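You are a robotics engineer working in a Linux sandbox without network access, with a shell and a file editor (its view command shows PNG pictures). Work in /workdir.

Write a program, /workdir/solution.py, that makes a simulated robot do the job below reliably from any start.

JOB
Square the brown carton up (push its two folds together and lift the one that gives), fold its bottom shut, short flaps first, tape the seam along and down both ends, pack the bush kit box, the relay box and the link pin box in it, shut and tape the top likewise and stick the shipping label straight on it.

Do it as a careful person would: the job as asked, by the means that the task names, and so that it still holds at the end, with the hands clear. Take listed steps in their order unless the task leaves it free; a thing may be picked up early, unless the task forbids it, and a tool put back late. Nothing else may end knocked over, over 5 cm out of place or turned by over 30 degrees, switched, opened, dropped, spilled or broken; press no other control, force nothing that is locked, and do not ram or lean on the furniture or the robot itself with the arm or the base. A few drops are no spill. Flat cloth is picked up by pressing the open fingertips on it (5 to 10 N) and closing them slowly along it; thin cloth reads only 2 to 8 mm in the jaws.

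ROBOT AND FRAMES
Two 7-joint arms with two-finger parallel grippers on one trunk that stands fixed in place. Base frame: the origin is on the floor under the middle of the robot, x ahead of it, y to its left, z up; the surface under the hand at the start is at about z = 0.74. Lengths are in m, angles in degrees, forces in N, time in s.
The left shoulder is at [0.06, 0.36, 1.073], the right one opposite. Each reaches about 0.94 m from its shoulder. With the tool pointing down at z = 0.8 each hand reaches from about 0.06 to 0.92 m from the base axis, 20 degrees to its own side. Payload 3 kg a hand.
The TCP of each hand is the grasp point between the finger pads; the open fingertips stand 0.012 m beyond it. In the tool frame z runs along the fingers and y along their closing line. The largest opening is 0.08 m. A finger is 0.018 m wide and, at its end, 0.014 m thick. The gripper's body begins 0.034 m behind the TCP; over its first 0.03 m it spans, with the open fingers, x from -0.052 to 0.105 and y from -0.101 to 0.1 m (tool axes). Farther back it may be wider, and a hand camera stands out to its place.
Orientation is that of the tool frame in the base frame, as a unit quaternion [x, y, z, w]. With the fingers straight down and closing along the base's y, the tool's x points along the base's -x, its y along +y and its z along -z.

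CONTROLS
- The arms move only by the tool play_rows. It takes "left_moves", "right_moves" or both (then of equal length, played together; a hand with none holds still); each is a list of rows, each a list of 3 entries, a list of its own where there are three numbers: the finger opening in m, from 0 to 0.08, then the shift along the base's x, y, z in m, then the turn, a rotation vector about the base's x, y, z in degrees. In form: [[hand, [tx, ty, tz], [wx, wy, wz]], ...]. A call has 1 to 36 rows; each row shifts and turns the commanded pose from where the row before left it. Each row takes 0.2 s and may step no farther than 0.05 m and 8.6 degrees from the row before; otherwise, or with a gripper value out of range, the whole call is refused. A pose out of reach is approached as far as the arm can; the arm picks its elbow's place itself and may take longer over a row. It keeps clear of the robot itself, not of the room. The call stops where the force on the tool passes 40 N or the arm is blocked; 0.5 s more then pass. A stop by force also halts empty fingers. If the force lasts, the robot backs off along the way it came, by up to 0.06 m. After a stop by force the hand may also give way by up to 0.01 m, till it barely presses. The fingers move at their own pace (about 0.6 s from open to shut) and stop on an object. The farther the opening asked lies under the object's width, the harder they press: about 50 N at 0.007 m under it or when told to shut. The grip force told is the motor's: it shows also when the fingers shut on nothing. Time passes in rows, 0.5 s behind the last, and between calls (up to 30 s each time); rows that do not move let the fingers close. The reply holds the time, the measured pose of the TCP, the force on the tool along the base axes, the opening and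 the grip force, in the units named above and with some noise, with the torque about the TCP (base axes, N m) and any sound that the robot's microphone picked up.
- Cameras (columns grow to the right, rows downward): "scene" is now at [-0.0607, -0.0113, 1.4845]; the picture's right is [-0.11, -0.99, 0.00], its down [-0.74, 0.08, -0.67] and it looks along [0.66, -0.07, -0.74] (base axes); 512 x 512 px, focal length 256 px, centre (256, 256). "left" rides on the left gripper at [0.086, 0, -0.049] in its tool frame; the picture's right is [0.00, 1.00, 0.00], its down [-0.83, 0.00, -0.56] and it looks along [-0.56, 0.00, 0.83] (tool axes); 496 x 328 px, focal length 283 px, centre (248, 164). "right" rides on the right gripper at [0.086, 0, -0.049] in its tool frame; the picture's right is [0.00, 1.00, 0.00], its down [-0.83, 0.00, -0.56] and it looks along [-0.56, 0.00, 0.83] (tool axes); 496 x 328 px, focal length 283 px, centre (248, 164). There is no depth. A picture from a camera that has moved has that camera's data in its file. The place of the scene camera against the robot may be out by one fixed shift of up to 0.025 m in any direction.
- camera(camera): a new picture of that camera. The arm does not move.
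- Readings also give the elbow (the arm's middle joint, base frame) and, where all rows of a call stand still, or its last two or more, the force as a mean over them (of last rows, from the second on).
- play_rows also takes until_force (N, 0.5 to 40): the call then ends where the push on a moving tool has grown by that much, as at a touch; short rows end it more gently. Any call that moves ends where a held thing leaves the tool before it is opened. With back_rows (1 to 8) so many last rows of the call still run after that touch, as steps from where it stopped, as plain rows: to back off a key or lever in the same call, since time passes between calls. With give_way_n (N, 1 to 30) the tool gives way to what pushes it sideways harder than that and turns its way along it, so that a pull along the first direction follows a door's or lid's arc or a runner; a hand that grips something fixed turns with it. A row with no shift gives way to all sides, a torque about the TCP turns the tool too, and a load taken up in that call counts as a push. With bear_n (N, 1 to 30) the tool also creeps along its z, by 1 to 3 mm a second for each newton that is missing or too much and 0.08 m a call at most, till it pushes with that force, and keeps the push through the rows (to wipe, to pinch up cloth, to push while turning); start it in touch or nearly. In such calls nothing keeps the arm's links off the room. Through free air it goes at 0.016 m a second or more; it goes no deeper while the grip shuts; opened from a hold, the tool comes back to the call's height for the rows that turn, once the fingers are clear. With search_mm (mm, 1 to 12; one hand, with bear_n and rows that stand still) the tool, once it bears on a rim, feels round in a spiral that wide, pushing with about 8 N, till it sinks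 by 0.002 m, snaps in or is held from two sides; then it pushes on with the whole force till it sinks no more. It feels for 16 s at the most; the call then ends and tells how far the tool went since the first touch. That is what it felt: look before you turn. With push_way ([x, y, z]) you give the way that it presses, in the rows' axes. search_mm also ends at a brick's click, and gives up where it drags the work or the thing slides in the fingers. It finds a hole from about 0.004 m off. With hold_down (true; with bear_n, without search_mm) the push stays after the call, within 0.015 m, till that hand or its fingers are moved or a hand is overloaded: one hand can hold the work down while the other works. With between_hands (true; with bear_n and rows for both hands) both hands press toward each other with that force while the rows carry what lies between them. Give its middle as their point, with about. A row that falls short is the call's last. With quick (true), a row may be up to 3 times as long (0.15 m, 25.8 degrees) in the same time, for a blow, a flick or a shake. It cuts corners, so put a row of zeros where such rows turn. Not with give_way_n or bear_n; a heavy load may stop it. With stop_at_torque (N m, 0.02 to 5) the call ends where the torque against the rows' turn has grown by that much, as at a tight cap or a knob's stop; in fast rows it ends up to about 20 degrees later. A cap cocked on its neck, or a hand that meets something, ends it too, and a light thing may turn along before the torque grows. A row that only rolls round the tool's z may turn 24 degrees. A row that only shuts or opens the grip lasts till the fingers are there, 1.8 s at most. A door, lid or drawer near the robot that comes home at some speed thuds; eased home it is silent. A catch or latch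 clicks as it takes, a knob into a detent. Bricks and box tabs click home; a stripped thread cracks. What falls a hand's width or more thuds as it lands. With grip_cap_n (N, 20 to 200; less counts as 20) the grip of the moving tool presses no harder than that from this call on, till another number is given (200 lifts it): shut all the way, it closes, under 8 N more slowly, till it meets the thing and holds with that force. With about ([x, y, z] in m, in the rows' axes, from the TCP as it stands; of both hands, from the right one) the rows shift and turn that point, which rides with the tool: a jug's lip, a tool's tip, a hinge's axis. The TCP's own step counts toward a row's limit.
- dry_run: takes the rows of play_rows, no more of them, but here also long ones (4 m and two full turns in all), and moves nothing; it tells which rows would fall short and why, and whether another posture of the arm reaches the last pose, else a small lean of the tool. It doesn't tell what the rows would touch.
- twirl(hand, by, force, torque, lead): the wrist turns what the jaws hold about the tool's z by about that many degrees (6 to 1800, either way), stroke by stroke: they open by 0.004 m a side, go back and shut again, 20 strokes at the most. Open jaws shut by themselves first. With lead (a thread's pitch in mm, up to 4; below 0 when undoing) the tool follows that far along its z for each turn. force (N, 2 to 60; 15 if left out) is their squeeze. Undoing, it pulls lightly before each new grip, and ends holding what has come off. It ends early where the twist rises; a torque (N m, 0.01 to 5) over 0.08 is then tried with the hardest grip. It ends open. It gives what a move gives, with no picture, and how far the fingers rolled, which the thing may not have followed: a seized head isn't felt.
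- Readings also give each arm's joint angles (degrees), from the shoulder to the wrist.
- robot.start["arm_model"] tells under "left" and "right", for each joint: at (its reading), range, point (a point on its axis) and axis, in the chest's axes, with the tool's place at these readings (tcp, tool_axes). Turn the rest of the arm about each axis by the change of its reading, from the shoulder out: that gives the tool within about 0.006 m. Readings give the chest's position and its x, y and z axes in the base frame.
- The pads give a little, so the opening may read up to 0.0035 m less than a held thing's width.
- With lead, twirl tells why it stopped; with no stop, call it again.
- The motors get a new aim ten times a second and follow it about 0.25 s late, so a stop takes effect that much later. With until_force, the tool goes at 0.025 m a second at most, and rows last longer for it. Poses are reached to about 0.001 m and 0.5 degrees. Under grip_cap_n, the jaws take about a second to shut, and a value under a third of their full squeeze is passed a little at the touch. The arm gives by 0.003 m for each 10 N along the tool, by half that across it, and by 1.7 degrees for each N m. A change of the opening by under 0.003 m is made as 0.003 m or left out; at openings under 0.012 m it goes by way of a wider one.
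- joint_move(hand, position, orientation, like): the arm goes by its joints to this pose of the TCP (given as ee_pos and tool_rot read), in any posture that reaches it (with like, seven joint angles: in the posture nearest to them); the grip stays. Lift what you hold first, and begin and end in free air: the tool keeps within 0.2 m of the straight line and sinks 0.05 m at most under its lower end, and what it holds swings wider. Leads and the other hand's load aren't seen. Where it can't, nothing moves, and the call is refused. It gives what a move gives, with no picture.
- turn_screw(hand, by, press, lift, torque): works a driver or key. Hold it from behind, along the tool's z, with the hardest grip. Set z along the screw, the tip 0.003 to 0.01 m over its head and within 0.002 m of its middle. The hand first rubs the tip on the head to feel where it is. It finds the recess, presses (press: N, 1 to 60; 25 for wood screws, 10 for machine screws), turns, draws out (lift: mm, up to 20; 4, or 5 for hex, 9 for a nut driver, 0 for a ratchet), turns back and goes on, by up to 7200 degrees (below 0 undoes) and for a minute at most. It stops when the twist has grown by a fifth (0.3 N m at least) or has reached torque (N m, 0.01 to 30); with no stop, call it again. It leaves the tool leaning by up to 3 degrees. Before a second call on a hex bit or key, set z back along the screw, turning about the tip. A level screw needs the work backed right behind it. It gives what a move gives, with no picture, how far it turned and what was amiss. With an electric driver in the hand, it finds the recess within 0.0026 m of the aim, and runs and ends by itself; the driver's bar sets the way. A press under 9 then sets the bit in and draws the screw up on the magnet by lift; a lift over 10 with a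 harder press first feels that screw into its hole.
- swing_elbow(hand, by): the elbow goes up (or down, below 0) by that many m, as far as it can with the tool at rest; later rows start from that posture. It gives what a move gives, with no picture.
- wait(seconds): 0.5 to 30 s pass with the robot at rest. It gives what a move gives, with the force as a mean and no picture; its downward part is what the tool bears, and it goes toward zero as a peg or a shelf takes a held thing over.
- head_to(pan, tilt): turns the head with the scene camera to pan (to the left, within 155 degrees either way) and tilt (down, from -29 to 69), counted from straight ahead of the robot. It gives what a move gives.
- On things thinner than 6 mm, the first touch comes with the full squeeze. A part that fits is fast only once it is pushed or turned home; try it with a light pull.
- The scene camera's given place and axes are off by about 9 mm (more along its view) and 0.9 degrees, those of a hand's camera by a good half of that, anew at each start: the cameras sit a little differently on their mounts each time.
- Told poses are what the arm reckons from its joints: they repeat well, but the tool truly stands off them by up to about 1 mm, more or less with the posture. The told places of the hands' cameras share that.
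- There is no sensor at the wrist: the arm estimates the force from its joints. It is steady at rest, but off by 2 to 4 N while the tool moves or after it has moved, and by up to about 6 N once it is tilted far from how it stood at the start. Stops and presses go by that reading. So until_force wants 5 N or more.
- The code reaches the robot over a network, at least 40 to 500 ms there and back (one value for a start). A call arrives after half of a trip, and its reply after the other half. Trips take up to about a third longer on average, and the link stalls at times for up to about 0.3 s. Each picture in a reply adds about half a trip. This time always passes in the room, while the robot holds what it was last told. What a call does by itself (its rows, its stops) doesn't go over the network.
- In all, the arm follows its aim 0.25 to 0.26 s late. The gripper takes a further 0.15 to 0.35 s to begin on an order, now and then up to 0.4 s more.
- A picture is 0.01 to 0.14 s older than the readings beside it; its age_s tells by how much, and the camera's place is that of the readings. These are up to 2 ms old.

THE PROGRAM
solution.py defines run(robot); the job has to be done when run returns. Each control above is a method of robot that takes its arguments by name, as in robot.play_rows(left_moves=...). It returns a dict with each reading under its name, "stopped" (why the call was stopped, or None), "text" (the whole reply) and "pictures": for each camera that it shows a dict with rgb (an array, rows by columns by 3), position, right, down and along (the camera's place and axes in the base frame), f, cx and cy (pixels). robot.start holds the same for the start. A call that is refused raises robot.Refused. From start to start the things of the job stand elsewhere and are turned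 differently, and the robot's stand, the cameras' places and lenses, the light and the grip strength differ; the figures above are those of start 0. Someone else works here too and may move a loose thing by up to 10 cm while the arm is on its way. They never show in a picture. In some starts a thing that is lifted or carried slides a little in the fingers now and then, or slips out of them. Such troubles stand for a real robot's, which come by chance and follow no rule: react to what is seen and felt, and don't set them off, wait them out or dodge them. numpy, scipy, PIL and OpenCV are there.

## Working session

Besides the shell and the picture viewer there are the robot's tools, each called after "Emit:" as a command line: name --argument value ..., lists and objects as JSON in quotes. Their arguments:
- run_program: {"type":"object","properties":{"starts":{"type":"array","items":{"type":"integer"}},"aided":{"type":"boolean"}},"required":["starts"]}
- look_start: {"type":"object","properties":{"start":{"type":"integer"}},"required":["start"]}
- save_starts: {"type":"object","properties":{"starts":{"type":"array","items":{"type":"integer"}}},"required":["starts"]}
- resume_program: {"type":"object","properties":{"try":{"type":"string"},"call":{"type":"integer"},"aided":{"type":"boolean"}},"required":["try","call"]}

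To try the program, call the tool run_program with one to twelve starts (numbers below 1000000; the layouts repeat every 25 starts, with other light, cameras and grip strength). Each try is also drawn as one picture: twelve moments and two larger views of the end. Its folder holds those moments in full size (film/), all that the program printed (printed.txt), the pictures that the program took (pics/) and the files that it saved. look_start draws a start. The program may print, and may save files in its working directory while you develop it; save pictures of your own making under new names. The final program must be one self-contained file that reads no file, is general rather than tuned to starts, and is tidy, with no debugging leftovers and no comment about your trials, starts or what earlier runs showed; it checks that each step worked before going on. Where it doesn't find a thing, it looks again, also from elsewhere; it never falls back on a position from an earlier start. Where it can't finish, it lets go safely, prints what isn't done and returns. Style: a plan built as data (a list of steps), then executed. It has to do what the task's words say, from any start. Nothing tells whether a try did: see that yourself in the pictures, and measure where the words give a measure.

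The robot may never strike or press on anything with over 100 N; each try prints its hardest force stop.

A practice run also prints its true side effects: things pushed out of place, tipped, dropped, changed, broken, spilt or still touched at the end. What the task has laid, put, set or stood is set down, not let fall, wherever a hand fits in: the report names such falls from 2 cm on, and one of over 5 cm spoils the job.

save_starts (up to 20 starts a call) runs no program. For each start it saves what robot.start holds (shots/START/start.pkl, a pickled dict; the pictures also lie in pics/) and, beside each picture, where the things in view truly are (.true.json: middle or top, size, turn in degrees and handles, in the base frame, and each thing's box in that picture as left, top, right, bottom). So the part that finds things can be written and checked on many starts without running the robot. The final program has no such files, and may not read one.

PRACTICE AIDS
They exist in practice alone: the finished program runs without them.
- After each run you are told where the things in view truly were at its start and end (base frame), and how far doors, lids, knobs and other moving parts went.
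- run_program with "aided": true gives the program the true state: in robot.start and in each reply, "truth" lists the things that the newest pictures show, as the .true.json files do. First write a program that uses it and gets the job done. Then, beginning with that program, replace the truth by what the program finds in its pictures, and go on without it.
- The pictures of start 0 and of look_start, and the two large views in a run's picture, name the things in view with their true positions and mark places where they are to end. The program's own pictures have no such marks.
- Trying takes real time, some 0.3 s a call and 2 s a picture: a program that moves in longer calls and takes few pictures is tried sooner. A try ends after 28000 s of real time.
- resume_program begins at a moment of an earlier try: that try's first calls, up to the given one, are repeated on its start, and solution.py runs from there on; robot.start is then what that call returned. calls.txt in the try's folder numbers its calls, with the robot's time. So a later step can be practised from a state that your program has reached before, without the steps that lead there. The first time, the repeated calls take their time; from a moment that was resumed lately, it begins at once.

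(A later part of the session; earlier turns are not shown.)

```bash
cd /workdir && wc -l main/*.py tools/* && cat main/a_base.py
```

```text
  335 main/a_base.py
  381 main/b_vision.py
  153 main/c_scene.py
  127 main/d_poses.py
   89 main/dev.py
  293 main/e_job.py
   10 tools/B
    2 tools/L
    2 tools/M
   10 tools/crop.py
   17 tools/hand.py
   51 tools/joint.py
   20 tools/k1.py
   28 tools/k2.py
   24 tools/k3.py
   15 tools/lay.py
    4 tools/mock.py
   47 tools/mockbot.py
    6 tools/mont.py
   16 tools/off.py
   19 tools/plan_test.py
   10 tools/summ.py
   20 tools/t_scene.py
   10 tools/tile.py
   18 tools/tri.py
 1707 total
"""Squares up a flat carton, tapes its bottom, packs three boxes, tapes its top and labels it.

The job is the list PLAN near the end. Before it come the geometry, the arms, the vision and the
steps themselves. Lengths are in m, angles in degrees, forces in N, all in the base frame.
"""
from collections import namedtuple

import cv2
import numpy as np
from scipy.spatial.transform import Rotation


class Trouble(Exception):
    """A move or a check did not come out as it should."""


def require(condition, complaint):
    if not condition:
        raise Trouble(complaint)


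# ---------------------------------------------------------------------------------------------
# Geometry
# ---------------------------------------------------------------------------------------------

TABLE = 0.74
HANDS = ("left", "right")
SIDE = {"left": 1, "right": -1}
AHEAD, LEFT, UP = np.eye(3)

# A goal for one hand; an entry that is None stays as it is.
Pose = namedtuple("Pose", "p R grip", defaults=(None, None, None))


def vec(*values):
    return np.array(values, float)


def sin(degrees):
    return np.sin(np.radians(degrees))


def cos(degrees):
    return np.cos(np.radians(degrees))


def unit(vector):
    return vector / np.linalg.norm(vector)


def way(degrees):
    """The level unit vector with this heading."""
    return vec(cos(degrees), sin(degrees), 0)


def wrap(angle, period=360.0, near=0.0):
    """The angle that equals this one, up to whole periods, and lies closest to `near`."""
    return near + (angle - near + period / 2) % period - period / 2


def turn(axis, degrees):
    return Rotation.from_rotvec(unit(axis) * degrees, degrees=True).as_matrix()


def axes(x, z):
    return np.column_stack([x, np.cross(z, x), z])


def tool(heading, tilt=0.0, camera=-1):
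    """Fingers that point down, swung toward `heading` by `tilt` and closing across it.

    The hand camera is ahead of the fingers (1) or behind them (-1).
    """
    ahead = way(heading)
    return axes(camera * (ahead * cos(tilt) + UP * sin(tilt)), ahead * sin(tilt) - UP * cos(tilt))


def raised(pose, by):
    return pose._replace(p=pose.p + UP * by)


def block(*values):
    """All combinations of the given coordinates, as rows."""
    return np.array(np.meshgrid(*values), float).reshape(len(values), -1).T


# ---------------------------------------------------------------------------------------------
# The hands' shape, and their distance from the things on the table
# ---------------------------------------------------------------------------------------------

FINGER_TIP = 0.012
FINGER_HALF_WIDTH = 0.009
FINGER_THICKNESS = 0.014
WIDE_OPEN = 0.08
CAMERA_AT = vec(0.086, 0, -0.049)
CAMERA_LEAN = 34.2

# An upright block that stands on the table: middle, heading, half sizes and height of its top.
Obstacle = namedtuple("Obstacle", "x y yaw half_x half_y top")


def fingertips_at(point, R, grip=None, normal=None):
    """The pose that puts the fingertips on a point; on a slanted surface their leading edge."""
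    edge = 0.0 if normal is None else np.clip(6 * normal @ R[:, 0], -1, 1)
    return Pose(point - R[:, 2] * FINGER_TIP + R[:, 0] * FINGER_HALF_WIDTH * edge, R, grip)


def hand_points(pose):
    """Points spread over the fingers, the gripper's body, its camera and the wrist."""
    inner = pose.grip / 2
    outer = inner + FINGER_THICKNESS
    parts = [
        block((-0.009, 0.009), (-outer, -inner, inner, outer), (FINGER_TIP, -0.012)),
        block((-0.012, 0.012), (-outer - 0.014, outer + 0.014), (-0.03,)),
        block((-0.028, 0, 0.028), np.linspace(-0.104, 0.104, 11), (-0.036, -0.075, -0.112)),
        block((-0.055,), (-0.04, 0, 0.04), (-0.04, -0.075, -0.112)),
        block((0.05, 0.07, 0.09, 0.11), (-0.024, 0, 0.024), (-0.04, -0.085)),
        np.array([way(angle) * 0.05 - UP * back
                  for angle in range(0, 360, 30) for back in (0.12, 0.16, 0.2, 0.24)]),
    ]
    return pose.p + np.vstack(parts) @ pose.R.T


def gap(points, obstacles):
    """The least distance between the points and the obstacles, below 0 where one is inside."""
    least = 1.0
    for item in obstacles:
        offset = points - vec(item.x, item.y, item.top)
        beyond = np.column_stack([abs(offset @ way(item.yaw)) - item.half_x,
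                                  abs(offset @ way(item.yaw + 90)) - item.half_y, offset[:, 2]])
        distance = np.linalg.norm(np.maximum(beyond, 0), axis=1) + np.minimum(beyond.max(1), 0)
        least = min(least, distance.min())
    return least


def clearance(poses, obstacles):
    return gap(np.vstack([hand_points(pose) for pose in poses]), obstacles)


# ---------------------------------------------------------------------------------------------
# The arms
# ---------------------------------------------------------------------------------------------

REST_POSTURE = (10, 5, 4, 115, 0, 60, 15)


def rest_pose(hand):
    return Pose(vec(0.52, 0.45 * SIDE[hand], 1.12), tool(0))


class Chain:
    """The kinematics of one arm, for choosing postures and judging reach."""

    def __init__(self, start, hand):
        model, chest = start["arm_model"][hand], np.array(start["chest position"])
        self.at = np.radians(model["at"])
        self.low, self.high = np.radians(model["range"]).T
        self.points = np.array(model["point"]) + chest
        self.axes = np.array([unit(np.array(axis, float)) for axis in model["axis"]])
        self.crosses = [np.cross(np.eye(3), axis) for axis in self.axes]
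        self.tcp = np.array(model["tcp"]) + chest
        self.tool = Rotation.from_matrix(np.array(model["tool_axes"]).T).as_matrix()

    def forward(self, q):
        """The tool's pose at these joint angles (radians), and the Jacobian there."""
        R, shift, points, directions = np.eye(3), np.zeros(3), [], []
        for point, axis, cross, angle in zip(self.points, self.axes, self.crosses, q - self.at):
            points.append(R @ point + shift)
            directions.append(R @ axis)
            step = np.eye(3) + np.sin(angle) * cross + (1 - np.cos(angle)) * cross @ cross
            shift = shift + R @ (point - step @ point)
            R = R @ step
        p, directions = R @ self.tcp + shift, np.array(directions)
        jacobian = np.vstack([np.cross(directions, p - np.array(points)).T, 0.3 * directions.T])
        return Pose(p, R @ self.tool), jacobian

    def solve(self, goal, like):
        """Joint angles near `like` for the goal, and the degrees left to the nearest joint stop.

        The margin is negative where the goal is out of reach.
        """
        q = np.radians(like)
        for _ in range(40):
            pose, jacobian = self.forward(q)
            twist = Rotation.from_matrix(goal.R @ pose.R.T).as_rotvec()
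            error = np.r_[goal.p - pose.p, 0.3 * twist]
            if np.linalg.norm(error) < 5e-4:
                return np.degrees(q), np.degrees(np.minimum(q - self.low, self.high - q).min())
            change = jacobian.T @ np.linalg.solve(jacobian @ jacobian.T + 1e-4 * np.eye(6), error)
            q = np.clip(q + change * min(1, 0.3 / abs(change).max()), self.low, self.high)
        return np.degrees(q), -1.0


class Arms:
    """Moves both arms through goals given as absolute poses."""

    def __init__(self, robot):
        self.robot = robot
        self.reading = dict(robot.start)
        self.chain = {hand: Chain(robot.start, hand) for hand in HANDS}
        self.aim = {hand: self.measured(hand, WIDE_OPEN) for hand in HANDS}
        self.ceiling = TABLE + 0.3

    def call(self, control, **arguments):
        reply = getattr(self.robot, control)(**arguments)
        self.reading.update(reply)
        return reply

    def measured(self, hand, grip=None):
        return Pose(np.array(self.reading[hand + "_ee_pos"], float),
                    Rotation.from_quat(self.reading[hand + "_tool_rot"]).as_matrix(), grip)

    def force(self, hand):
        return np.array(self.reading[hand + "_wrist_force"], float)

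    def opening(self, hand):
        return self.reading[hand + "_grip_width"]

    def take_up(self, hands):
        """After a stop, the commanded poses are the measured ones."""
        for hand in hands:
            self.aim[hand] = self.measured(hand, self.aim[hand].grip)

    def rows(self, paths, step, spin, least, ramp):
        """Rows that lead through the goals, with both hands reaching theirs at the same time."""
        rows = {hand: [] for hand in paths}
        for goals in zip(*paths.values()):
            legs, count = [], least
            for hand, goal in zip(paths, goals):
                start = self.aim[hand]
                goal = Pose(*(old if new is None else new for old, new in zip(start, goal)))
                shift = goal.p - start.p
                twist = Rotation.from_matrix(goal.R @ start.R.T).as_rotvec(degrees=True)
                count = max(count, np.linalg.norm(shift) / step, np.linalg.norm(twist) / spin)
                legs.append((hand, start.grip if ramp else goal.grip, goal.grip, shift, twist))
                self.aim[hand] = goal
            count = int(np.ceil(count))
            for hand, first, last, shift, twist in legs:
                rows[hand] += [[float(grip), (shift / count).tolist(), (twist / count).tolist()]
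                               for grip in np.linspace(first, last, count + 1)[1:]]
        return rows

    def move(self, paths, step=0.04, spin=8.0, least=1, ramp=False, **options):
        """Lead each hand through its list of poses. True where `until_force` felt a touch."""
        rows = self.rows(paths, step, spin, least, ramp)
        for first in range(0, len(rows[next(iter(rows))]), 36):
            batch = {hand + "_moves": moves[first:first + 36] for hand, moves in rows.items()}
            reply = self.call("play_rows", **batch, **options)
            stopped = reply["stopped"]
            if stopped:
                self.take_up(HANDS if "limit" in stopped else paths)
                require("as was asked" in stopped, stopped)
                return True
            for hand in paths:
                if any(key.startswith(hand) and "out of reach" in key for key in reply):
                    short = np.linalg.norm(self.aim[hand].p - self.measured(hand).p)
                    self.take_up([hand] if short < 0.012 else paths)
                    require(short < 0.012, f"the {hand} arm does not reach")
        return False

    def go(self, hand, *poses, **options):
        return self.move({hand: poses}, **options)

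    def both(self, poses_of, **options):
        """Move both hands at once, through the poses that `poses_of(hand)` lists."""
        return self.move({hand: poses_of(hand) for hand in HANDS}, **options)

    def grasp(self, hand, force):
        """Shut the fingers and give the width that they stopped at."""
        self.go(hand, Pose(grip=0.0), grip_cap_n=force)
        return self.opening(hand)

    def overhead(self, pose):
        """The pose, raised as far as needed for the whole hand to pass over everything."""
        lowest = hand_points(pose._replace(grip=WIDE_OPEN))[:, 2].min()
        return raised(pose, max(0.0, self.ceiling - lowest))

    def rise(self, *hands):
        paths = {hand: [self.overhead(self.aim[hand])] for hand in hands}
        if any(path[0].p[2] > self.aim[hand].p[2] + 0.003 for hand, path in paths.items()):
            self.move(paths)

    def posture(self, hand, pose, like=None):
        """Joint angles for a pose and their margin; by default the rest posture, rolled to suit."""
        if like is None:
            outward = np.degrees(np.arctan2(SIDE[hand] * pose.p[1] - 0.36, pose.p[0] - 0.06))
            camera = np.degrees(np.arctan2(SIDE[hand] * pose.R[1, 0], pose.R[0, 0]))
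            like = REST_POSTURE[:6] + (wrap(camera - outward - 165, near=-45),)
        return self.chain[hand].solve(pose, like)

    def can_reach(self, hand, pose, like=None):
        """Whether the arm gets to the pose, and to the place overhead of it."""
        return all(self.posture(hand, goal, like)[1] > 5 for goal in (pose, self.overhead(pose)))

    def swing(self, hand, pose, angles, splits=2):
        """Go by the joints; a way that is refused is tried in two halves."""
        try:
            reply = self.call("joint_move", hand=hand, position=pose.p.tolist(),
                              orientation=Rotation.from_matrix(pose.R).as_quat().tolist(),
                              like=[float(angle) for angle in angles])
        except self.robot.Refused as refusal:
            require(splits > 0, f"the {hand} arm finds no way: {refusal}")
            between = (np.array(self.reading[hand + "_joint angles"]) + angles) / 2
            half = self.overhead(self.chain[hand].forward(np.radians(between))[0])
            self.swing(hand, half, self.chain[hand].solve(half, between)[0], splits - 1)
            self.swing(hand, pose, angles, splits - 1)
            return
        self.aim[hand] = pose._replace(grip=self.aim[hand].grip)
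        if reply["stopped"]:
            self.take_up([hand])
            raise Trouble(reply["stopped"])

    def travel(self, hand, pose, like=None):
        """Rise, then go by the joints to a place overhead of the pose, in the posture given."""
        self.rise(hand)
        goal = self.overhead(pose)
        self.swing(hand, goal, self.posture(hand, goal, like)[0])

    def reach(self, hand, pose, like=None):
        """Get to a pose: straight where it is close, else by way of a place overhead of it."""
        aim = self.aim[hand]
        turned = Rotation.from_matrix(pose.R @ aim.R.T).magnitude()
        if np.linalg.norm((pose.p - aim.p)[:2]) > 0.12 or turned > np.radians(45):
            self.travel(hand, pose, like)
        aim = self.aim[hand]
        if np.linalg.norm(pose.p - aim.p) > 1e-4 or pose.grip != aim.grip or turned > 1e-3:
            self.go(hand, pose)

    def rest(self, *hands):
        away = [hand for hand in hands
                if np.linalg.norm(self.aim[hand].p - rest_pose(hand).p) > 0.01]
        if away:
            self.rise(*away)
        for hand in away:
            self.travel(hand, rest_pose(hand))
```

```bash
cd /workdir && cat main/b_vision.py
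```

```text
# ---------------------------------------------------------------------------------------------
# The things of the job, as convex parts whose outline can be matched with a picture
# ---------------------------------------------------------------------------------------------

# Shares of red, green and blue, with the light balanced so that the table is grey.
GREY = np.full(3, 1 / 3)
COLOURS = {"grey": GREY, "brown": vec(0.41, 0.335, 0.255), "orange": vec(0.5, 0.32, 0.18),
           "red": vec(0.58, 0.22, 0.2), "yellow": vec(0.47, 0.39, 0.14),
           "green": vec(0.26, 0.42, 0.32), "blue": vec(0.23, 0.3, 0.47)}

CARD = 0.0035
HALF_LENGTH, HALF_WIDTH = 0.11375, 0.0785
FLAP = 0.075
FEEDER_HEIGHT = 0.075
HALF_LABEL = (0.057, 0.038)

# Each box's size along the hand's heading, between the jaws and upward.
BOX_SIZES = {"relay box": (0.044, 0.05, 0.036), "bush kit box": (0.09, 0.052, 0.036),
             "link pin box": (0.085, 0.036, 0.03)}

# Where a rigid thing is: the middle of its foot, its heading and how far its nose dips.
Place = namedtuple("Place", "x y yaw z dip", defaults=(TABLE, 0.0))

# The squared-up carton: its middle, the heading of its seam, the height of the long flaps'
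# hinges, its shear, and how far each upper flap is folded in from upright.
Carton = namedtuple("Carton", "x y yaw z skew left right short", defaults=(0.0, 0.0, 0.0, 0.0))

# parts(place) lists convex parts; the thing looks the same after a turn by `period`. A camera
# aims `height` over its foot from `distance`. Its blocks are (x, y, half x, half y, height).
Thing = namedtuple("Thing", "colour parts period foot height distance blocks")


def middle(place, height=0.0):
    return vec(place.x, place.y, place.z + height)


def orientation(place):
    return turn(UP, place.yaw) @ turn(LEFT, place.dip)


def rigid(*parts):
    return lambda place: [middle(place) + part @ orientation(place).T for part in parts]


def flat_panels():
    """The upper faces of the flat carton's four walls and of their flaps."""
    panels = []
    for first, last, reach in (((-0.185, 0.0033), (0.035, 0.0033), 0.1268),
                               ((0.035, 0.0033), (0.185, 0.0085), 0.1252),
                               ((-0.035, 0.0098), (0.185, 0.0098), 0.1268),
                               ((-0.185, 0.0046), (-0.035, 0.0098), 0.1252)):
        for more, half in ((0.0015, 0.0505), (-0.0025, reach)):
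            panels.append(np.array([(x + end * more, y, z) for y in (-half, half)
                                    for end, (x, z) in ((-1, first), (1, last))]))
    return panels


def box_thing(colour, size):
    x, y, height = size[0] / 2, size[1] / 2, size[2]
    return Thing(colour, rigid(block((-x, x), (-y, y), (0.002, height - 0.0013))), 180, TABLE,
                 0.02, 0.24, [(0, 0, x, y, height)])


def carton_parts(carton):
    along = way(carton.yaw)
    across = way(carton.yaw + 90 - carton.skew)
    hinges = [middle(carton) + along * HALF_LENGTH * a + across * HALF_WIDTH * b
              for a in (-1, 1) for b in (-1, 1)]
    parts = [np.array(hinges + [corner - UP * (carton.z - TABLE) for corner in hinges])]
    for outward, reach, span, drop, angle in (
            (across, HALF_WIDTH, along * (HALF_LENGTH - CARD), 0.0, carton.left),
            (-across, HALF_WIDTH, along * (HALF_LENGTH - CARD), 0.0, carton.right),
            (along, HALF_LENGTH, across * (HALF_WIDTH - CARD), CARD, carton.short),
            (-along, HALF_LENGTH, across * (HALF_WIDTH - CARD), CARD, carton.short)):
        hinge = middle(carton, -drop) + outward * (reach - CARD / 2)
        length = (UP * cos(angle) - outward * sin(angle)) * FLAP
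        face = (UP * sin(angle) + outward * cos(angle)) * CARD / 2
        parts.append(hinge + block((-1, 1), (0, 1), (-1, 1)) @ np.array([span, length, face]))
    return parts


GUN_HANDLE = block((-0.1503, -0.0229), (-0.027, -0.006), (0.015, 0.0416))
GUN_HUB = np.array([vec(0.0363, 0.0099, 0.0533) + way(k) * 0.036 for k in range(0, 360, 15)])
GUN_GRIP = vec(-0.06, -0.0165, 0.032)
GUN_ROLLER = vec(0.141, -0.048, 0.029)

THINGS = {
    "flat carton": Thing("brown", rigid(*flat_panels()), 180, TABLE, 0.01, 0.5,
                         [(0, 0, 0.188, 0.127, 0.013)]),
    "carton": Thing("brown", carton_parts, 180, None, -0.04, 0.46, []),
    "tape gun": Thing("red", rigid(GUN_HANDLE, GUN_HUB), 360, TABLE, 0.045, 0.32,
                      [(-0.087, -0.0165, 0.066, 0.012, 0.044), (0.036, 0.008, 0.055, 0.055, 0.058),
                       (0.11, -0.035, 0.044, 0.028, 0.058)]),
    "label": Thing("white", rigid(block((-0.057, 0.057), (-0.038, 0.038), (0,))), 180,
                   TABLE + FEEDER_HEIGHT, 0.0, 0.24,
                   [(0.027, 0, 0.06, 0.059, FEEDER_HEIGHT), (0, 0, *HALF_LABEL, FEEDER_HEIGHT)]),
    "relay box": box_thing("yellow", BOX_SIZES["relay box"]),
    "bush kit box": box_thing("blue", BOX_SIZES["bush kit box"]),
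    "link pin box": box_thing("green", BOX_SIZES["link pin box"]),
}


# ---------------------------------------------------------------------------------------------
# Vision
# ---------------------------------------------------------------------------------------------

class Camera:
    """What is learnt about one camera: how it really sits, and how it sees the table's grey."""

    def __init__(self, name):
        self.name = name
        self.mount = np.zeros(6)
        self.doubt = np.repeat((0.018, 0.014) if name == "scene" else (0.005, 0.008), 3)
        self.table = None


class View:
    """One picture, with the geometry that ties it to the base frame."""

    def __init__(self, camera, picture, opening=None):
        self.camera = camera
        self.position = np.array(picture["position"], float)
        self.axes = np.column_stack([picture[key] for key in ("right", "down", "along")])
        self.focal = picture["f"]
        self.centre = vec(picture["cx"], picture["cy"]) - 0.5
        rgb = cv2.GaussianBlur(np.asarray(picture["rgb"], np.float32), (0, 0), 0.7)
        self.size = rgb.shape[:2]
        self.free = np.ones(self.size, bool) if opening is None else ~self.fingers(opening)
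        if camera.table is None:
            camera.table = self.table_colour(rgb)
        self.rgb = rgb / camera.table
        self.chroma = (self.rgb + 0.04) / (self.rgb.sum(2, keepdims=True) + 0.12)

    def fingers(self, opening):
        """The pixels that the camera's own hand may cover."""
        lean = turn(LEFT, -CAMERA_LEAN) @ axes(LEFT, UP)
        covered = np.zeros(self.size, np.uint8)
        for side in (-1, 1):
            finger = np.vstack([
                block((-0.014, 0.014), (opening / 2 - 0.005, opening / 2 + 0.02), (0.017,)),
                block((-0.017, 0.017), (opening / 2 - 0.005, opening / 2 + 0.04), (-0.034,))])
            local = (finger * vec(1, side, 1) - CAMERA_AT) @ lean
            pixels = self.centre + self.focal * local[:, :2] / local[:, 2:]
            cv2.fillConvexPoly(covered, cv2.convexHull(pixels.round().astype(np.int32)), 1)
        return cv2.dilate(covered, np.ones((15, 15), np.uint8)) > 0

    def table_colour(self, rgb):
        spots = block(np.arange(0.6, 0.93, 0.01), np.arange(-0.5, 0.5, 0.01), (TABLE,))
        samples = self.sample(rgb, spots)[self.shows(self.project(spots))]
        total = samples.sum(1)
        plain = samples[(np.ptp(samples, axis=1) < 0.11 * total) & (total > 150) & (total < 560)]
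        require(len(plain) > 50, f"the {self.camera.name} camera does not show the table")
        return np.median(plain, axis=0)

    def project(self, points, mount=None):
        mount = self.camera.mount if mount is None else mount
        local = (points - self.position) @ self.axes - mount[:3]
        local = local + np.cross(local, mount[3:])
        return self.centre + self.focal * local[:, :2] / np.maximum(local[:, 2:], 0.02)

    def ground(self, pixel, height):
        """The point at this height that a pixel shows."""
        mount = self.camera.mount
        local = np.r_[(pixel - self.centre) / self.focal, 1]
        ray = self.axes @ (local - np.cross(local, mount[3:]))
        origin = self.position + self.axes @ mount[:3]
        return origin + ray * (height - origin[2]) / min(ray[2], -0.05)

    def shows(self, pixels, border=3):
        """Which pixels lie in the picture and clear of the fingers."""
        columns, rows = pixels.round().astype(int).T
        inside = ((columns >= border) & (columns < self.size[1] - border)
                  & (rows >= border) & (rows < self.size[0] - border))
        return inside & self.free[rows * inside, columns * inside]

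    def sample(self, image, points):
        columns, rows = self.project(points).round().astype(int).T
        return image[np.clip(rows, 0, self.size[0] - 1), np.clip(columns, 0, self.size[1] - 1)]

    def mask(self, *colours):
        """The pixels that are closer to one of these colours than to any other."""
        if colours == ("white",):
            return (self.rgb.min(2) > 1.35) & self.free
        distances = [np.linalg.norm(self.chroma - value, axis=2) for value in COLOURS.values()]
        wanted = [list(COLOURS).index(colour) for colour in colours]
        return np.isin(np.argmin(distances, axis=0), wanted) & self.free

    def likeness(self, colour):
        """A picture that is about 1 on this colour and 0 round it, and the same times brightness."""
        if colour == "white":
            return np.float32(np.dstack([self.rgb[..., 2] / 1.6] * 2))
        if colour == "red":
            hue = np.clip((self.chroma[..., 0] - self.chroma[..., 1]) / 0.33, 0, 1.2)
        else:
            line = COLOURS[colour] - GREY
            along = (self.chroma - GREY) @ line / (line @ line)
            aside = np.linalg.norm(self.chroma - GREY - along[..., None] * line, axis=2)
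            penalty = np.maximum(aside / np.linalg.norm(line) - 0.45, 0)
            hue = np.clip(np.clip(along, 0, 1.2) - 2 * penalty, 0, None)
        return np.float32(np.dstack([hue, hue * self.rgb.mean(2)]))

    def cover(self, parts):
        """The pixels that the parts would cover."""
        covered = np.zeros(self.size, np.uint8)
        for part in parts:
            corners = np.clip(self.project(part) * 16, -1e5, 1e5).round().astype(np.int32)
            cv2.fillConvexPoly(covered, cv2.convexHull(corners), 1, shift=4)
        return covered > 0

    def outline(self, parts):
        """Visible points of the parts' joint outline: weights on their corners, and normals."""
        pixels = self.project(np.vstack(parts))
        weights, normals, first = [], [], 0
        for part in parts:
            own = pixels[first:first + len(part)]
            hull = first + cv2.convexHull(np.float32(own), returnPoints=False)[:, 0]
            for a, b in zip(hull, np.roll(hull, -1)):
                edge = pixels[b] - pixels[a]
                length = np.linalg.norm(edge)
                count = int(min(length / 3 + 0.5, 120))
                for share in (np.arange(count) + 0.5) / max(count, 1):
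                    weights.append(np.zeros(len(pixels)))
                    weights[-1][[a, b]] = 1 - share, share
                    normals.append(vec(edge[1], -edge[0]) / length)
            first += len(part)
        weights, normals = np.reshape(weights, (-1, len(pixels))), np.reshape(normals, (-1, 2))
        points = weights @ pixels
        keep = self.shows(points, 5)
        columns, rows = ((points + 2.5 * normals) * keep[:, None]).round().astype(int).T
        keep &= ~self.cover(parts)[rows, columns]
        return weights[keep], normals[keep]


def edge_offsets(likeness, points, normals, reach):
    """How far out along each normal the colour ends, and whether it clearly does."""
    steps = np.arange(-reach - 2, reach + 2.01, 0.5)
    lines = points[:, None] + normals[:, None] * steps[:, None]
    beside = normals[:, None, ::-1] * (1, -1)
    samples = sum(cv2.remap(likeness, np.float32(lines + beside * shift), None, cv2.INTER_LINEAR,
                            borderMode=cv2.BORDER_REPLICATE) for shift in (-1, 0, 1)) / 3
    hue, amount = samples[..., 0], samples[..., 1]
    drop = hue[:, :-8] - hue[:, 8:]
    slope = np.maximum(amount[:, 3:-5] - amount[:, 5:-3], 0)
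    steps = steps[4:-4]
    best = np.argmax(drop * np.exp(-0.5 * (steps / reach) ** 2), axis=1)
    near = slope ** 2 * (abs(steps - steps[best, None]) <= 2)
    return near @ steps / (near.sum(1) + 1e-9), drop[np.arange(len(best)), best] > 0.25


def fit(views, thing, guess, doubt, calibrate=False, reaches=(18, 12, 8, 5, 4, 3, 3)):
    """Move the thing's model until its outline lies on the colour edges in all the views.

    `doubt` gives the spread of each free entry of the guess. With `calibrate` the cameras'
    mounts are fitted too. Gives the result and the share of the outline that was matched.
    """
    cameras = list(dict.fromkeys(view.camera for view in views)) if calibrate else []
    spread = np.concatenate([list(doubt.values())] + [camera.doubt for camera in cameras])
    prior = np.concatenate([[getattr(guess, key) for key in doubt], np.zeros(6 * len(cameras))])
    values = np.concatenate([prior[:len(doubt)]] + [camera.mount for camera in cameras])
    likenesses = [view.likeness(thing.colour) for view in views]

    def unpack(values):
        mounts = dict(zip(cameras, values[len(doubt):].reshape(-1, 6)))
        return guess._replace(**dict(zip(doubt, values))), mounts

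    def corners(values):
        place, mounts = unpack(values)
        points = np.vstack(thing.parts(place))
        return [view.project(points, mounts.get(view.camera)) for view in views]

    share = 0.0
    for reach in reaches:
        parts, now = thing.parts(unpack(values)[0]), corners(values)
        nudged = [corners(values + 0.01 * nudge) for nudge in np.diag(spread)]
        slopes, misses, total = [], [], 0
        for index, view in enumerate(views):
            weights, normals = view.outline(parts)
            if len(weights):
                offsets, clear = edge_offsets(likenesses[index], weights @ now[index], normals,
                                              reach)
                moves = [(weights @ (other[index] - now[index]) * normals).sum(1) * 100
                         for other in nudged]
                slopes.append(np.transpose(moves)[clear])
                misses.append(offsets[clear])
                total += len(weights)
        if total < 20:
            return guess, 0.0
        slopes, misses, change = np.vstack(slopes), np.concatenate(misses), np.zeros(len(values))
        for scale in (reach, reach / 2, reach / 4):
            trust = 0.2 / (1 + ((misses - slopes @ change) / scale) ** 2)
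            change = np.linalg.solve(slopes.T * trust @ slopes + np.eye(len(values)),
                                     slopes.T * trust @ misses + (prior - values) / spread)
        values = values + change * spread
        share = np.sum(abs(misses - slopes @ change) < 1.5) / total
        for camera, mount in unpack(values)[1].items():
            camera.mount = mount
    return unpack(values)[0], share


def centroid(mask):
    moments = cv2.moments(np.uint8(mask), True)
    return vec(moments["m10"], moments["m01"]) / max(moments["m00"], 1)


def blobs(mask, join):
    """The patches of a mask, largest first; pieces less than `join` pixels apart count as one."""
    mask = np.uint8(cv2.blur(np.float32(mask), (3, 3)) > 0.4)
    size = 2 * int(join / 2) + 1
    labels = cv2.connectedComponents(cv2.dilate(mask, np.ones((size, size), np.uint8)))[1] * mask
    areas = np.bincount(labels.ravel())[1:]
    return [labels == index + 1 for index in np.argsort(-areas)[:20] if areas[index] >= 15]


def filled(blob):
    """A patch with its print and other gaps filled in."""
    hull = cv2.convexHull(cv2.findNonZero(np.uint8(blob)))
    return cv2.fillConvexPoly(np.zeros(blob.shape, np.uint8), hull, 1) > 0


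def sketch(view, name, guess, allowed):
    """Roughly where the thing is, from the patch of its colour that its shape covers best.

    Only places that `allowed(x, y)` accepts count. Gives None where no patch fits.
    """
    thing = THINGS[name]
    height = guess.z + thing.height
    scale = view.focal / np.linalg.norm(view.ground(view.centre, height) - view.position)
    colours = ("brown", "orange") if name == "carton" else (thing.colour,)
    best, best_overlap = None, 0.5
    for blob in blobs(view.mask(*colours), scale * (0.06 if name == "tape gun" else 0.008)):
        blob = blob if name == "tape gun" else filled(blob) & view.free
        spot = view.ground(centroid(blob), height)
        if not allowed(*spot[:2]):
            continue
        place = guess._replace(x=spot[0], y=spot[1])
        for yaw in np.arange(0, thing.period, 10.0):
            place = place._replace(yaw=yaw)
            for _ in range(2):
                cover = view.cover(thing.parts(place)) & view.free
                shift = (spot - view.ground(centroid(cover), height)) * cover.any()
                place = place._replace(x=place.x + shift[0], y=place.y + shift[1])
            cover = view.cover(thing.parts(place)) & view.free
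            overlap = np.sum(cover & blob) / np.sum(cover | blob)
            if overlap > best_overlap:
                best, best_overlap = place, overlap
            if overlap < 0.15 and thing.period == 180:
                break
    return best


def table_edges(view):
    """The table's near edge (x) and its left and right edges (y), from the head camera."""
    xs, ys = np.arange(0.4, 1.1, 0.005), np.arange(-0.9, 0.9, 0.005)
    spots = block(xs, ys, (TABLE,))
    shade = view.sample(view.rgb.mean(2), spots).reshape(len(ys), len(xs))
    tint = view.sample(np.linalg.norm(view.chroma - GREY, axis=2), spots).reshape(shade.shape)
    step = np.median((shade[:, 4:] - shade[:, :-4])[abs(ys) < 0.5], axis=0)
    near = xs[2 + np.argmax(step * (xs[2:-2] < 0.66))]
    unlike = np.maximum(abs(np.log(shade + 0.01)) / 0.35, tint / 0.03) > 1
    off_table = unlike[:, (xs > near + 0.02) & (xs < near + 0.5)].mean(1)
    edges = []
    for side in (1, -1):
        outward, flags = ys[::side] * side, off_table[::side]
        jump = [flags[i:i + 8].mean() - flags[i - 12:i].mean() if 0.45 < y < 0.85 else -1
                for i, y in enumerate(outward)]
        edges.append(side * outward[np.argmax(jump)])
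    return near, edges[0], edges[1]


def board_foot(view):
    """Where the leaflet's board meets the table: how far ahead, and from which y to which."""
    xs, ys = np.arange(0.82, 1.25, 0.005), np.arange(-0.5, 0.55, 0.005)
    white = view.sample(view.rgb.min(2), block(xs, ys, (TABLE,))).reshape(len(ys), len(xs)) > 1.4
    patches = [patch for patch in blobs(white, 1) if patch.any(1).sum() > 45]
    if not patches:
        return xs[-1], ys[0], ys[-1]
    first = np.argmax(patches[0].sum(0) > 2)
    span = ys[patches[0][:, first:first + 24].any(1)]
    return xs[first], span.min(), span.max()
```

```bash
cd /workdir && cat main/c_scene.py main/d_poses.py
```

```text
# ---------------------------------------------------------------------------------------------
# Finding things
# ---------------------------------------------------------------------------------------------

CARTON_DOUBT = dict(x=0.03, y=0.03, yaw=15, skew=6, left=20, right=20, short=20)


def vantage(target, side, distance, slant=32):
    """The hand pose whose camera sees the target from that side, `slant` off the vertical."""
    R = tool(side + 180, slant - 32)
    eye = target + distance * (way(side) * sin(slant) + UP * cos(slant))
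    return Pose(eye - R @ CAMERA_AT, R, WIDE_OPEN)


def blocks_of(name, place):
    return [Obstacle(*(middle(place) + way(place.yaw) * x + way(place.yaw + 90) * y)[:2],
                     place.yaw, half_x, half_y, TABLE + height)
            for x, y, half_x, half_y, height in THINGS[name].blocks]


def rim_of(name, place):
    """Points round the foot of a thing."""
    ring = np.array([(a, b, 0) for a, b, _ in block(*[np.linspace(-1, 1, 9)] * 2, (0,))
                     if max(abs(a), abs(b)) == 1])
    return np.vstack([vec(item.x, item.y, TABLE)
                      + ring * (item.half_x, item.half_y, 0) @ turn(UP, item.yaw).T
                      for item in blocks_of(name, place)])


class Scene:
    """Looks for the things on the table and keeps track of where they are."""

    def __init__(self, arms):
        self.arms = arms
        self.cameras = {name: Camera(name) for name in ("scene",) + HANDS}
        self.places = {}
        self.carton = None
        self.views = []
        self.near, self.left, self.right = 0.45, 0.8, -0.8
        self.board = (1.1, -0.3, 0.3)

    def snap(self, name):
        picture = self.arms.call("camera", camera=name)["pictures"][name]
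        opening = self.arms.opening(name) if name in HANDS else None
        return View(self.cameras[name], picture, opening)

    def overview(self):
        self.arms.rest(*HANDS)
        return self.snap("scene")

    def view_of(self, hand, target, side, distance, slant=32):
        """A picture of the target from that side, or from a flatter angle where it is far off."""
        poses = [vantage(target, side, distance, slant + more) for more in (0, 12, 24)]
        poses.append(vantage(target, 180, distance, slant + 24))
        self.arms.reach(hand, next((p for p in poses if self.arms.can_reach(hand, p)), poses[-1]))
        return self.snap(hand)

    def on_table(self, x, y, margin=0.0):
        return self.near + margin < x < 1.1 and self.right + margin < y < self.left - margin

    def obstacles(self, *ignored):
        foot, low, high = self.board
        found = [Obstacle(foot + 0.1 + 0.4 * height, (low + high) / 2, 0, 0.1, (high - low) / 2,
                          TABLE + height + 0.04) for height in np.arange(0, 0.26, 0.04)]
        for name, place in self.places.items():
            if name not in ignored:
                found += blocks_of(name, place)
        return found

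    def spot(self, name, view, around=None):
        """Where the thing seems to be in one picture, or None."""
        def allowed(x, y):
            close = around is None or np.hypot(x - around.x, y - around.y) < 0.16
            return close and self.on_table(x, y, -0.03)

        guess = self.carton if name == "carton" else Place(0, 0, 0, THINGS[name].foot)
        place = sketch(view, name, guess, allowed)
        usual = {"flat carton": -90, "carton": guess.yaw}.get(name, 0)
        return place and place._replace(yaw=wrap(place.yaw, THINGS[name].period, usual))

    def search(self, name):
        """Find a thing roughly: with the head camera, or else from over parts of the table."""
        place = self.spot(name, self.overview())
        for hand in HANDS:
            for y in (0.1, 0.35, 0.55):
                if place is None:
                    target = vec(0.76, y * SIDE[hand], TABLE)
                    place = self.spot(name, self.view_of(hand, target, 180, 0.48))
            self.arms.rest(hand)
        require(place is not None, f"the {name} is not to be seen")
        return place

    def inspect(self, name, hand, side=180):
        """Measure a thing from close by; look elsewhere if it is no longer where it was."""
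        thing = THINGS[name]
        for _ in range(4):
            known = self.places.pop(name, None) or self.search(name)
            view = self.view_of(hand, middle(known, thing.height), side, thing.distance)
            place = self.spot(name, view, known)
            if place is None:
                continue
            place, share = fit([view], thing, place, dict(x=0.02, y=0.02, yaw=15))
            if share > 0.5:
                self.places[name] = place
                if np.hypot(place.x - known.x, place.y - known.y) < 0.04:
                    return place
        raise Trouble(f"the {name} cannot be made out")

    def inspect_carton(self, **expected):
        """Measure the squared-up carton and its flaps, from both sides."""
        thing = THINGS["carton"]
        self.carton = self.carton._replace(**expected)
        for attempt in range(3):
            guess = self.search("carton") if attempt else self.carton
            self.arms.rise(*HANDS)
            self.views = [self.view_of(hand, middle(guess, thing.height), 125 * SIDE[hand],
                                       thing.distance, 36) for hand in HANDS]
            carton, share = fit(self.views, thing, guess, CARTON_DOUBT)
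            if share > 0.6:
                self.carton = carton
                return carton
        raise Trouble("the carton cannot be made out")

    def calibrate(self):
        """Learn how the three cameras sit, from the flat carton's outline in several pictures."""
        name, doubt = "flat carton", dict(x=0.05, y=0.05, yaw=15)
        flat = self.search(name)
        views = [self.snap("scene")]
        views += [self.view_of(hand, middle(flat), 90 * SIDE[hand], 0.52) for hand in HANDS]
        flat, _ = fit(views, THINGS[name], self.spot(name, views[1]) or flat, doubt, True)
        for hand, other in (HANDS[::-1], HANDS):
            self.arms.rest(other)
            corner = middle(flat) - way(flat.yaw) * 0.15 * SIDE[hand] - way(flat.yaw + 90) * 0.09
            views += [self.view_of(hand, corner, side * SIDE[hand], 0.24) for side in (180, 20)]
        flat, share = fit(views, THINGS[name], flat, doubt, True)
        require(share > 0.75, "the flat carton's outline is unclear")
        self.places[name] = flat

    def survey(self):
        """Find the table's edges, the leaflet's board and all the things of the job."""
        self.arms.call("head_to", pan=0, tilt=42)
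        self.calibrate()
        view = self.overview()
        self.near, self.left, self.right = table_edges(view)
        self.board = board_foot(view)
        for name in (*BOX_SIZES, "tape gun", "label"):
            place = self.spot(name, view) or self.search(name)
            doubt = dict(x=0.005, y=0.005, yaw=8)
            self.places[name] = fit([view], THINGS[name], place, doubt, reaches=(3, 2))[0]
        self.inspect("label", "right")
        self.arms.rest("right")


# ---------------------------------------------------------------------------------------------
# Hand poses for the work on the carton
# ---------------------------------------------------------------------------------------------

# The height of the upper long flaps' hinges while the carton stands upside down, and upright.
HINGES = {"bottom": TABLE + 0.1775, "top": TABLE + 0.1035}

# The seam's heading for taping and labelling, at which both arms reach well.
TAPING = 25.0

# Joint angles near those that each kind of work needs.
POSTURES = {
    "end on": {"left": (2, 10, -9, 111, 73, 96, -93), "right": (5, 10, -2, 112, 77, 88, -91)},
    "long flaps": {"left": (-12, 16, 26, 123, 60, 45, -124), "right": (20, 45, 0, 70, 30, 70, -60)},
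    "turning": {"left": (20, 25, -10, 115, 80, 45, -120), "right": (10, 55, 5, 60, 40, 80, -110)},
    "holding": {"right": (0, 55, 48, 72, -45, 50, 25)},
    "label": {"left": (0, 45, 0, 60, 0, 100, -150), "right": (10, 48, -2, 85, 80, 9, 4)},
}

# Stages of opening the flat carton: the angle between its two lower walls, how far the longer
# one is lifted, the squeeze, the left and right tool's tilt, and how far the push has moved
# from the fingers' sides to their tips. The carton is sheared past square, as it springs back.
OPENING = [(2, 0, -15, 0, 0, 0), (2, 0, 6, 0, 0, 0), (2, 0, 28, 0, 0, 0), (6, 0, 28, 0, 0, 0),
           (12, 0, 20, 0, 0, 0), (25, 0, 12, 0, 0, 0), (40, 6, 9, 3, 3, 0), (55, 16, 8, 8, 10, 0),
           (70, 27, 7, 12, 16, 0), (90, 34, 7, 20, 22, 0), (105, 39, 7, 32, 32, 0),
           (120, 42, 7, 48, 48, 0.3), (135, 43, 8, 65, 65, 0.7), (135, 43, 12, 80, 80, 1)]


def opening_pose(flat, hand, stage):
    """Fingers on one fold of the flat carton, pushing it toward the other fold."""
    angle, lift, squeeze, left_tilt, right_tilt, tips = stage
    along = way(flat.yaw)
    knee = middle(flat, 0.003) + along * 0.035 - way(flat.yaw + 90) * 0.008
    short = along * cos(angle - lift) + UP * sin(angle - lift)
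    left = knee + 0.22 * (UP * sin(lift) - along * cos(lift)) + 0.006 * tips * short
    right = knee + (0.15 - 0.006 * tips) * short
    push = unit(right - left) * squeeze / 1700
    if hand == "left":
        fold, R, depth = left + push, tool(flat.yaw, left_tilt), 0.0105
    else:
        fold, R, depth = right - push, tool(flat.yaw + 180, right_tilt), 0.0052
    return Pose(fold + R @ vec(0.009 * (1 - tips), 0, -depth * (1 - tips) - 0.014 * tips), R, 0.04)


def end_on_pose(carton, hand, lower, upper, depth):
    """Fingers that reach in over one end of a carton whose seam runs from right to left.

    The two fingers are given as (inward, upward) from the hinge of the near long flap.
    """
    inward, across = -SIDE[hand] * way(carton.yaw), way(carton.yaw - 90)
    hinge = (middle(carton) - way(carton.yaw - 90 - carton.skew) * 0.0755
             + inward * (depth - 0.11))
    first, second = (hinge + across * a + UP * b for a, b in (lower, upper))
    away = unit(np.cross(second - first, inward)) * SIDE[hand]
    R = axes(-(away * cos(15) + inward * sin(15)), inward * cos(15) - away * sin(15))
    opening = np.clip(np.linalg.norm(second - first) - FINGER_THICKNESS, 0, WIDE_OPEN)
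    return Pose((first + second) / 2 - R[:, 2] * 0.006, R, opening)


def flap_pose(carton, hand, angle, radius=0.06, tilt=55, inside=False):
    """Fingertips on the hand's long flap, with that flap folded in by `angle` from upright."""
    heading = carton.yaw - 90 * SIDE[hand]
    inward = way(heading)
    normal = (UP * sin(angle) - inward * cos(angle)) * (-1 if inside else 1)
    point = (middle(carton) - inward * 0.076 + normal * 0.002
             + (inward * sin(angle) + UP * cos(angle)) * radius)
    return fingertips_at(point, tool(heading, tilt), 0.06 if inside else WIDE_OPEN, normal)


def on_top(carton, along, across=0.0, height=0.0):
    """A point over the shut flaps, counted from the middle of the seam."""
    return middle(carton, 0.001 + height) + way(carton.yaw) * along + way(carton.yaw + 90) * across


def taping_pose(carton, along, height, lean, slip=0.0):
    """The hand that holds the gun with its roller there, leaning forward by `lean`."""
    ahead = way(carton.yaw)
    nose = -UP * cos(lean) - ahead * sin(lean)
    gun = axes(nose, way(carton.yaw + 90))
    return Pose(on_top(carton, along, 0, height) + gun @ (GUN_GRIP - GUN_ROLLER) - nose * slip,
                gun @ tool(0))


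def clamping_pose(hand, point, yaw, roll, tilt, press):
    """Fingertips on one long wall, opposite those of the other hand, rolled about their line."""
    frame = turn(UP, yaw) @ turn(LEFT, roll)
    R = tool(-90 * SIDE[hand], 90 - tilt)
    wall = HALF_WIDTH - press + FINGER_HALF_WIDTH * abs(sin(tilt))
    return Pose(point + frame @ (LEFT * SIDE[hand] * wall - R[:, 2] * FINGER_TIP), frame @ R, 0.07)


def label_pose(point, heading, pitch, grip=None):
    """Fingertips at a point, one over the other, pointing along the heading and down."""
    R = axes(way(heading + 90), way(heading) * cos(pitch) - UP * sin(pitch))
    return fingertips_at(point, R, grip)


def lowest_poses(x, y):
    """The poses that come closest to other things, when the carton is worked on at this place."""
    def upright(yaw):
        return Carton(x, y, yaw, HINGES["top"])

    poses = [taping_pose(upright(TAPING), 0.14, -0.069, lean)._replace(grip=0.02)
             for lean in (48, 30)]
    for hand in HANDS:
        poses += [end_on_pose(upright(90), hand, (0.058, 0.02), (-0.006, 0.06), -0.05),
                  end_on_pose(upright(90), hand, (0.058, 0.005), (-0.023, 0.052), 0.024),
                  flap_pose(upright(0), hand, -65, tilt=40),
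                  flap_pose(upright(TAPING), hand, -25),
                  clamping_pose(hand, vec(x + 0.045, y, TABLE + 0.085), 0, 180, -14, -0.03),
                  clamping_pose(hand, vec(x - 0.04, y, TABLE + 0.15), TAPING, 0, 12, -0.03)]
    return poses


# How a box is held: the camera's heading from the box's own, how far the fingers swing toward
# the camera and sideways, how far from the box's middle they are and how deep their tips reach.
Grasp = namedtuple("Grasp", "side tilt roll shift depth")


def box_pose(name, place, grasp):
    _, width, height = BOX_SIZES[name]
    heading = place.yaw + grasp.side
    R = turn(way(heading), grasp.roll) @ tool(heading, grasp.tilt, 1)
    point = middle(place, height + FINGER_TIP - grasp.depth) + way(heading) * grasp.shift
    return Pose(point, R, width + 0.022)
```

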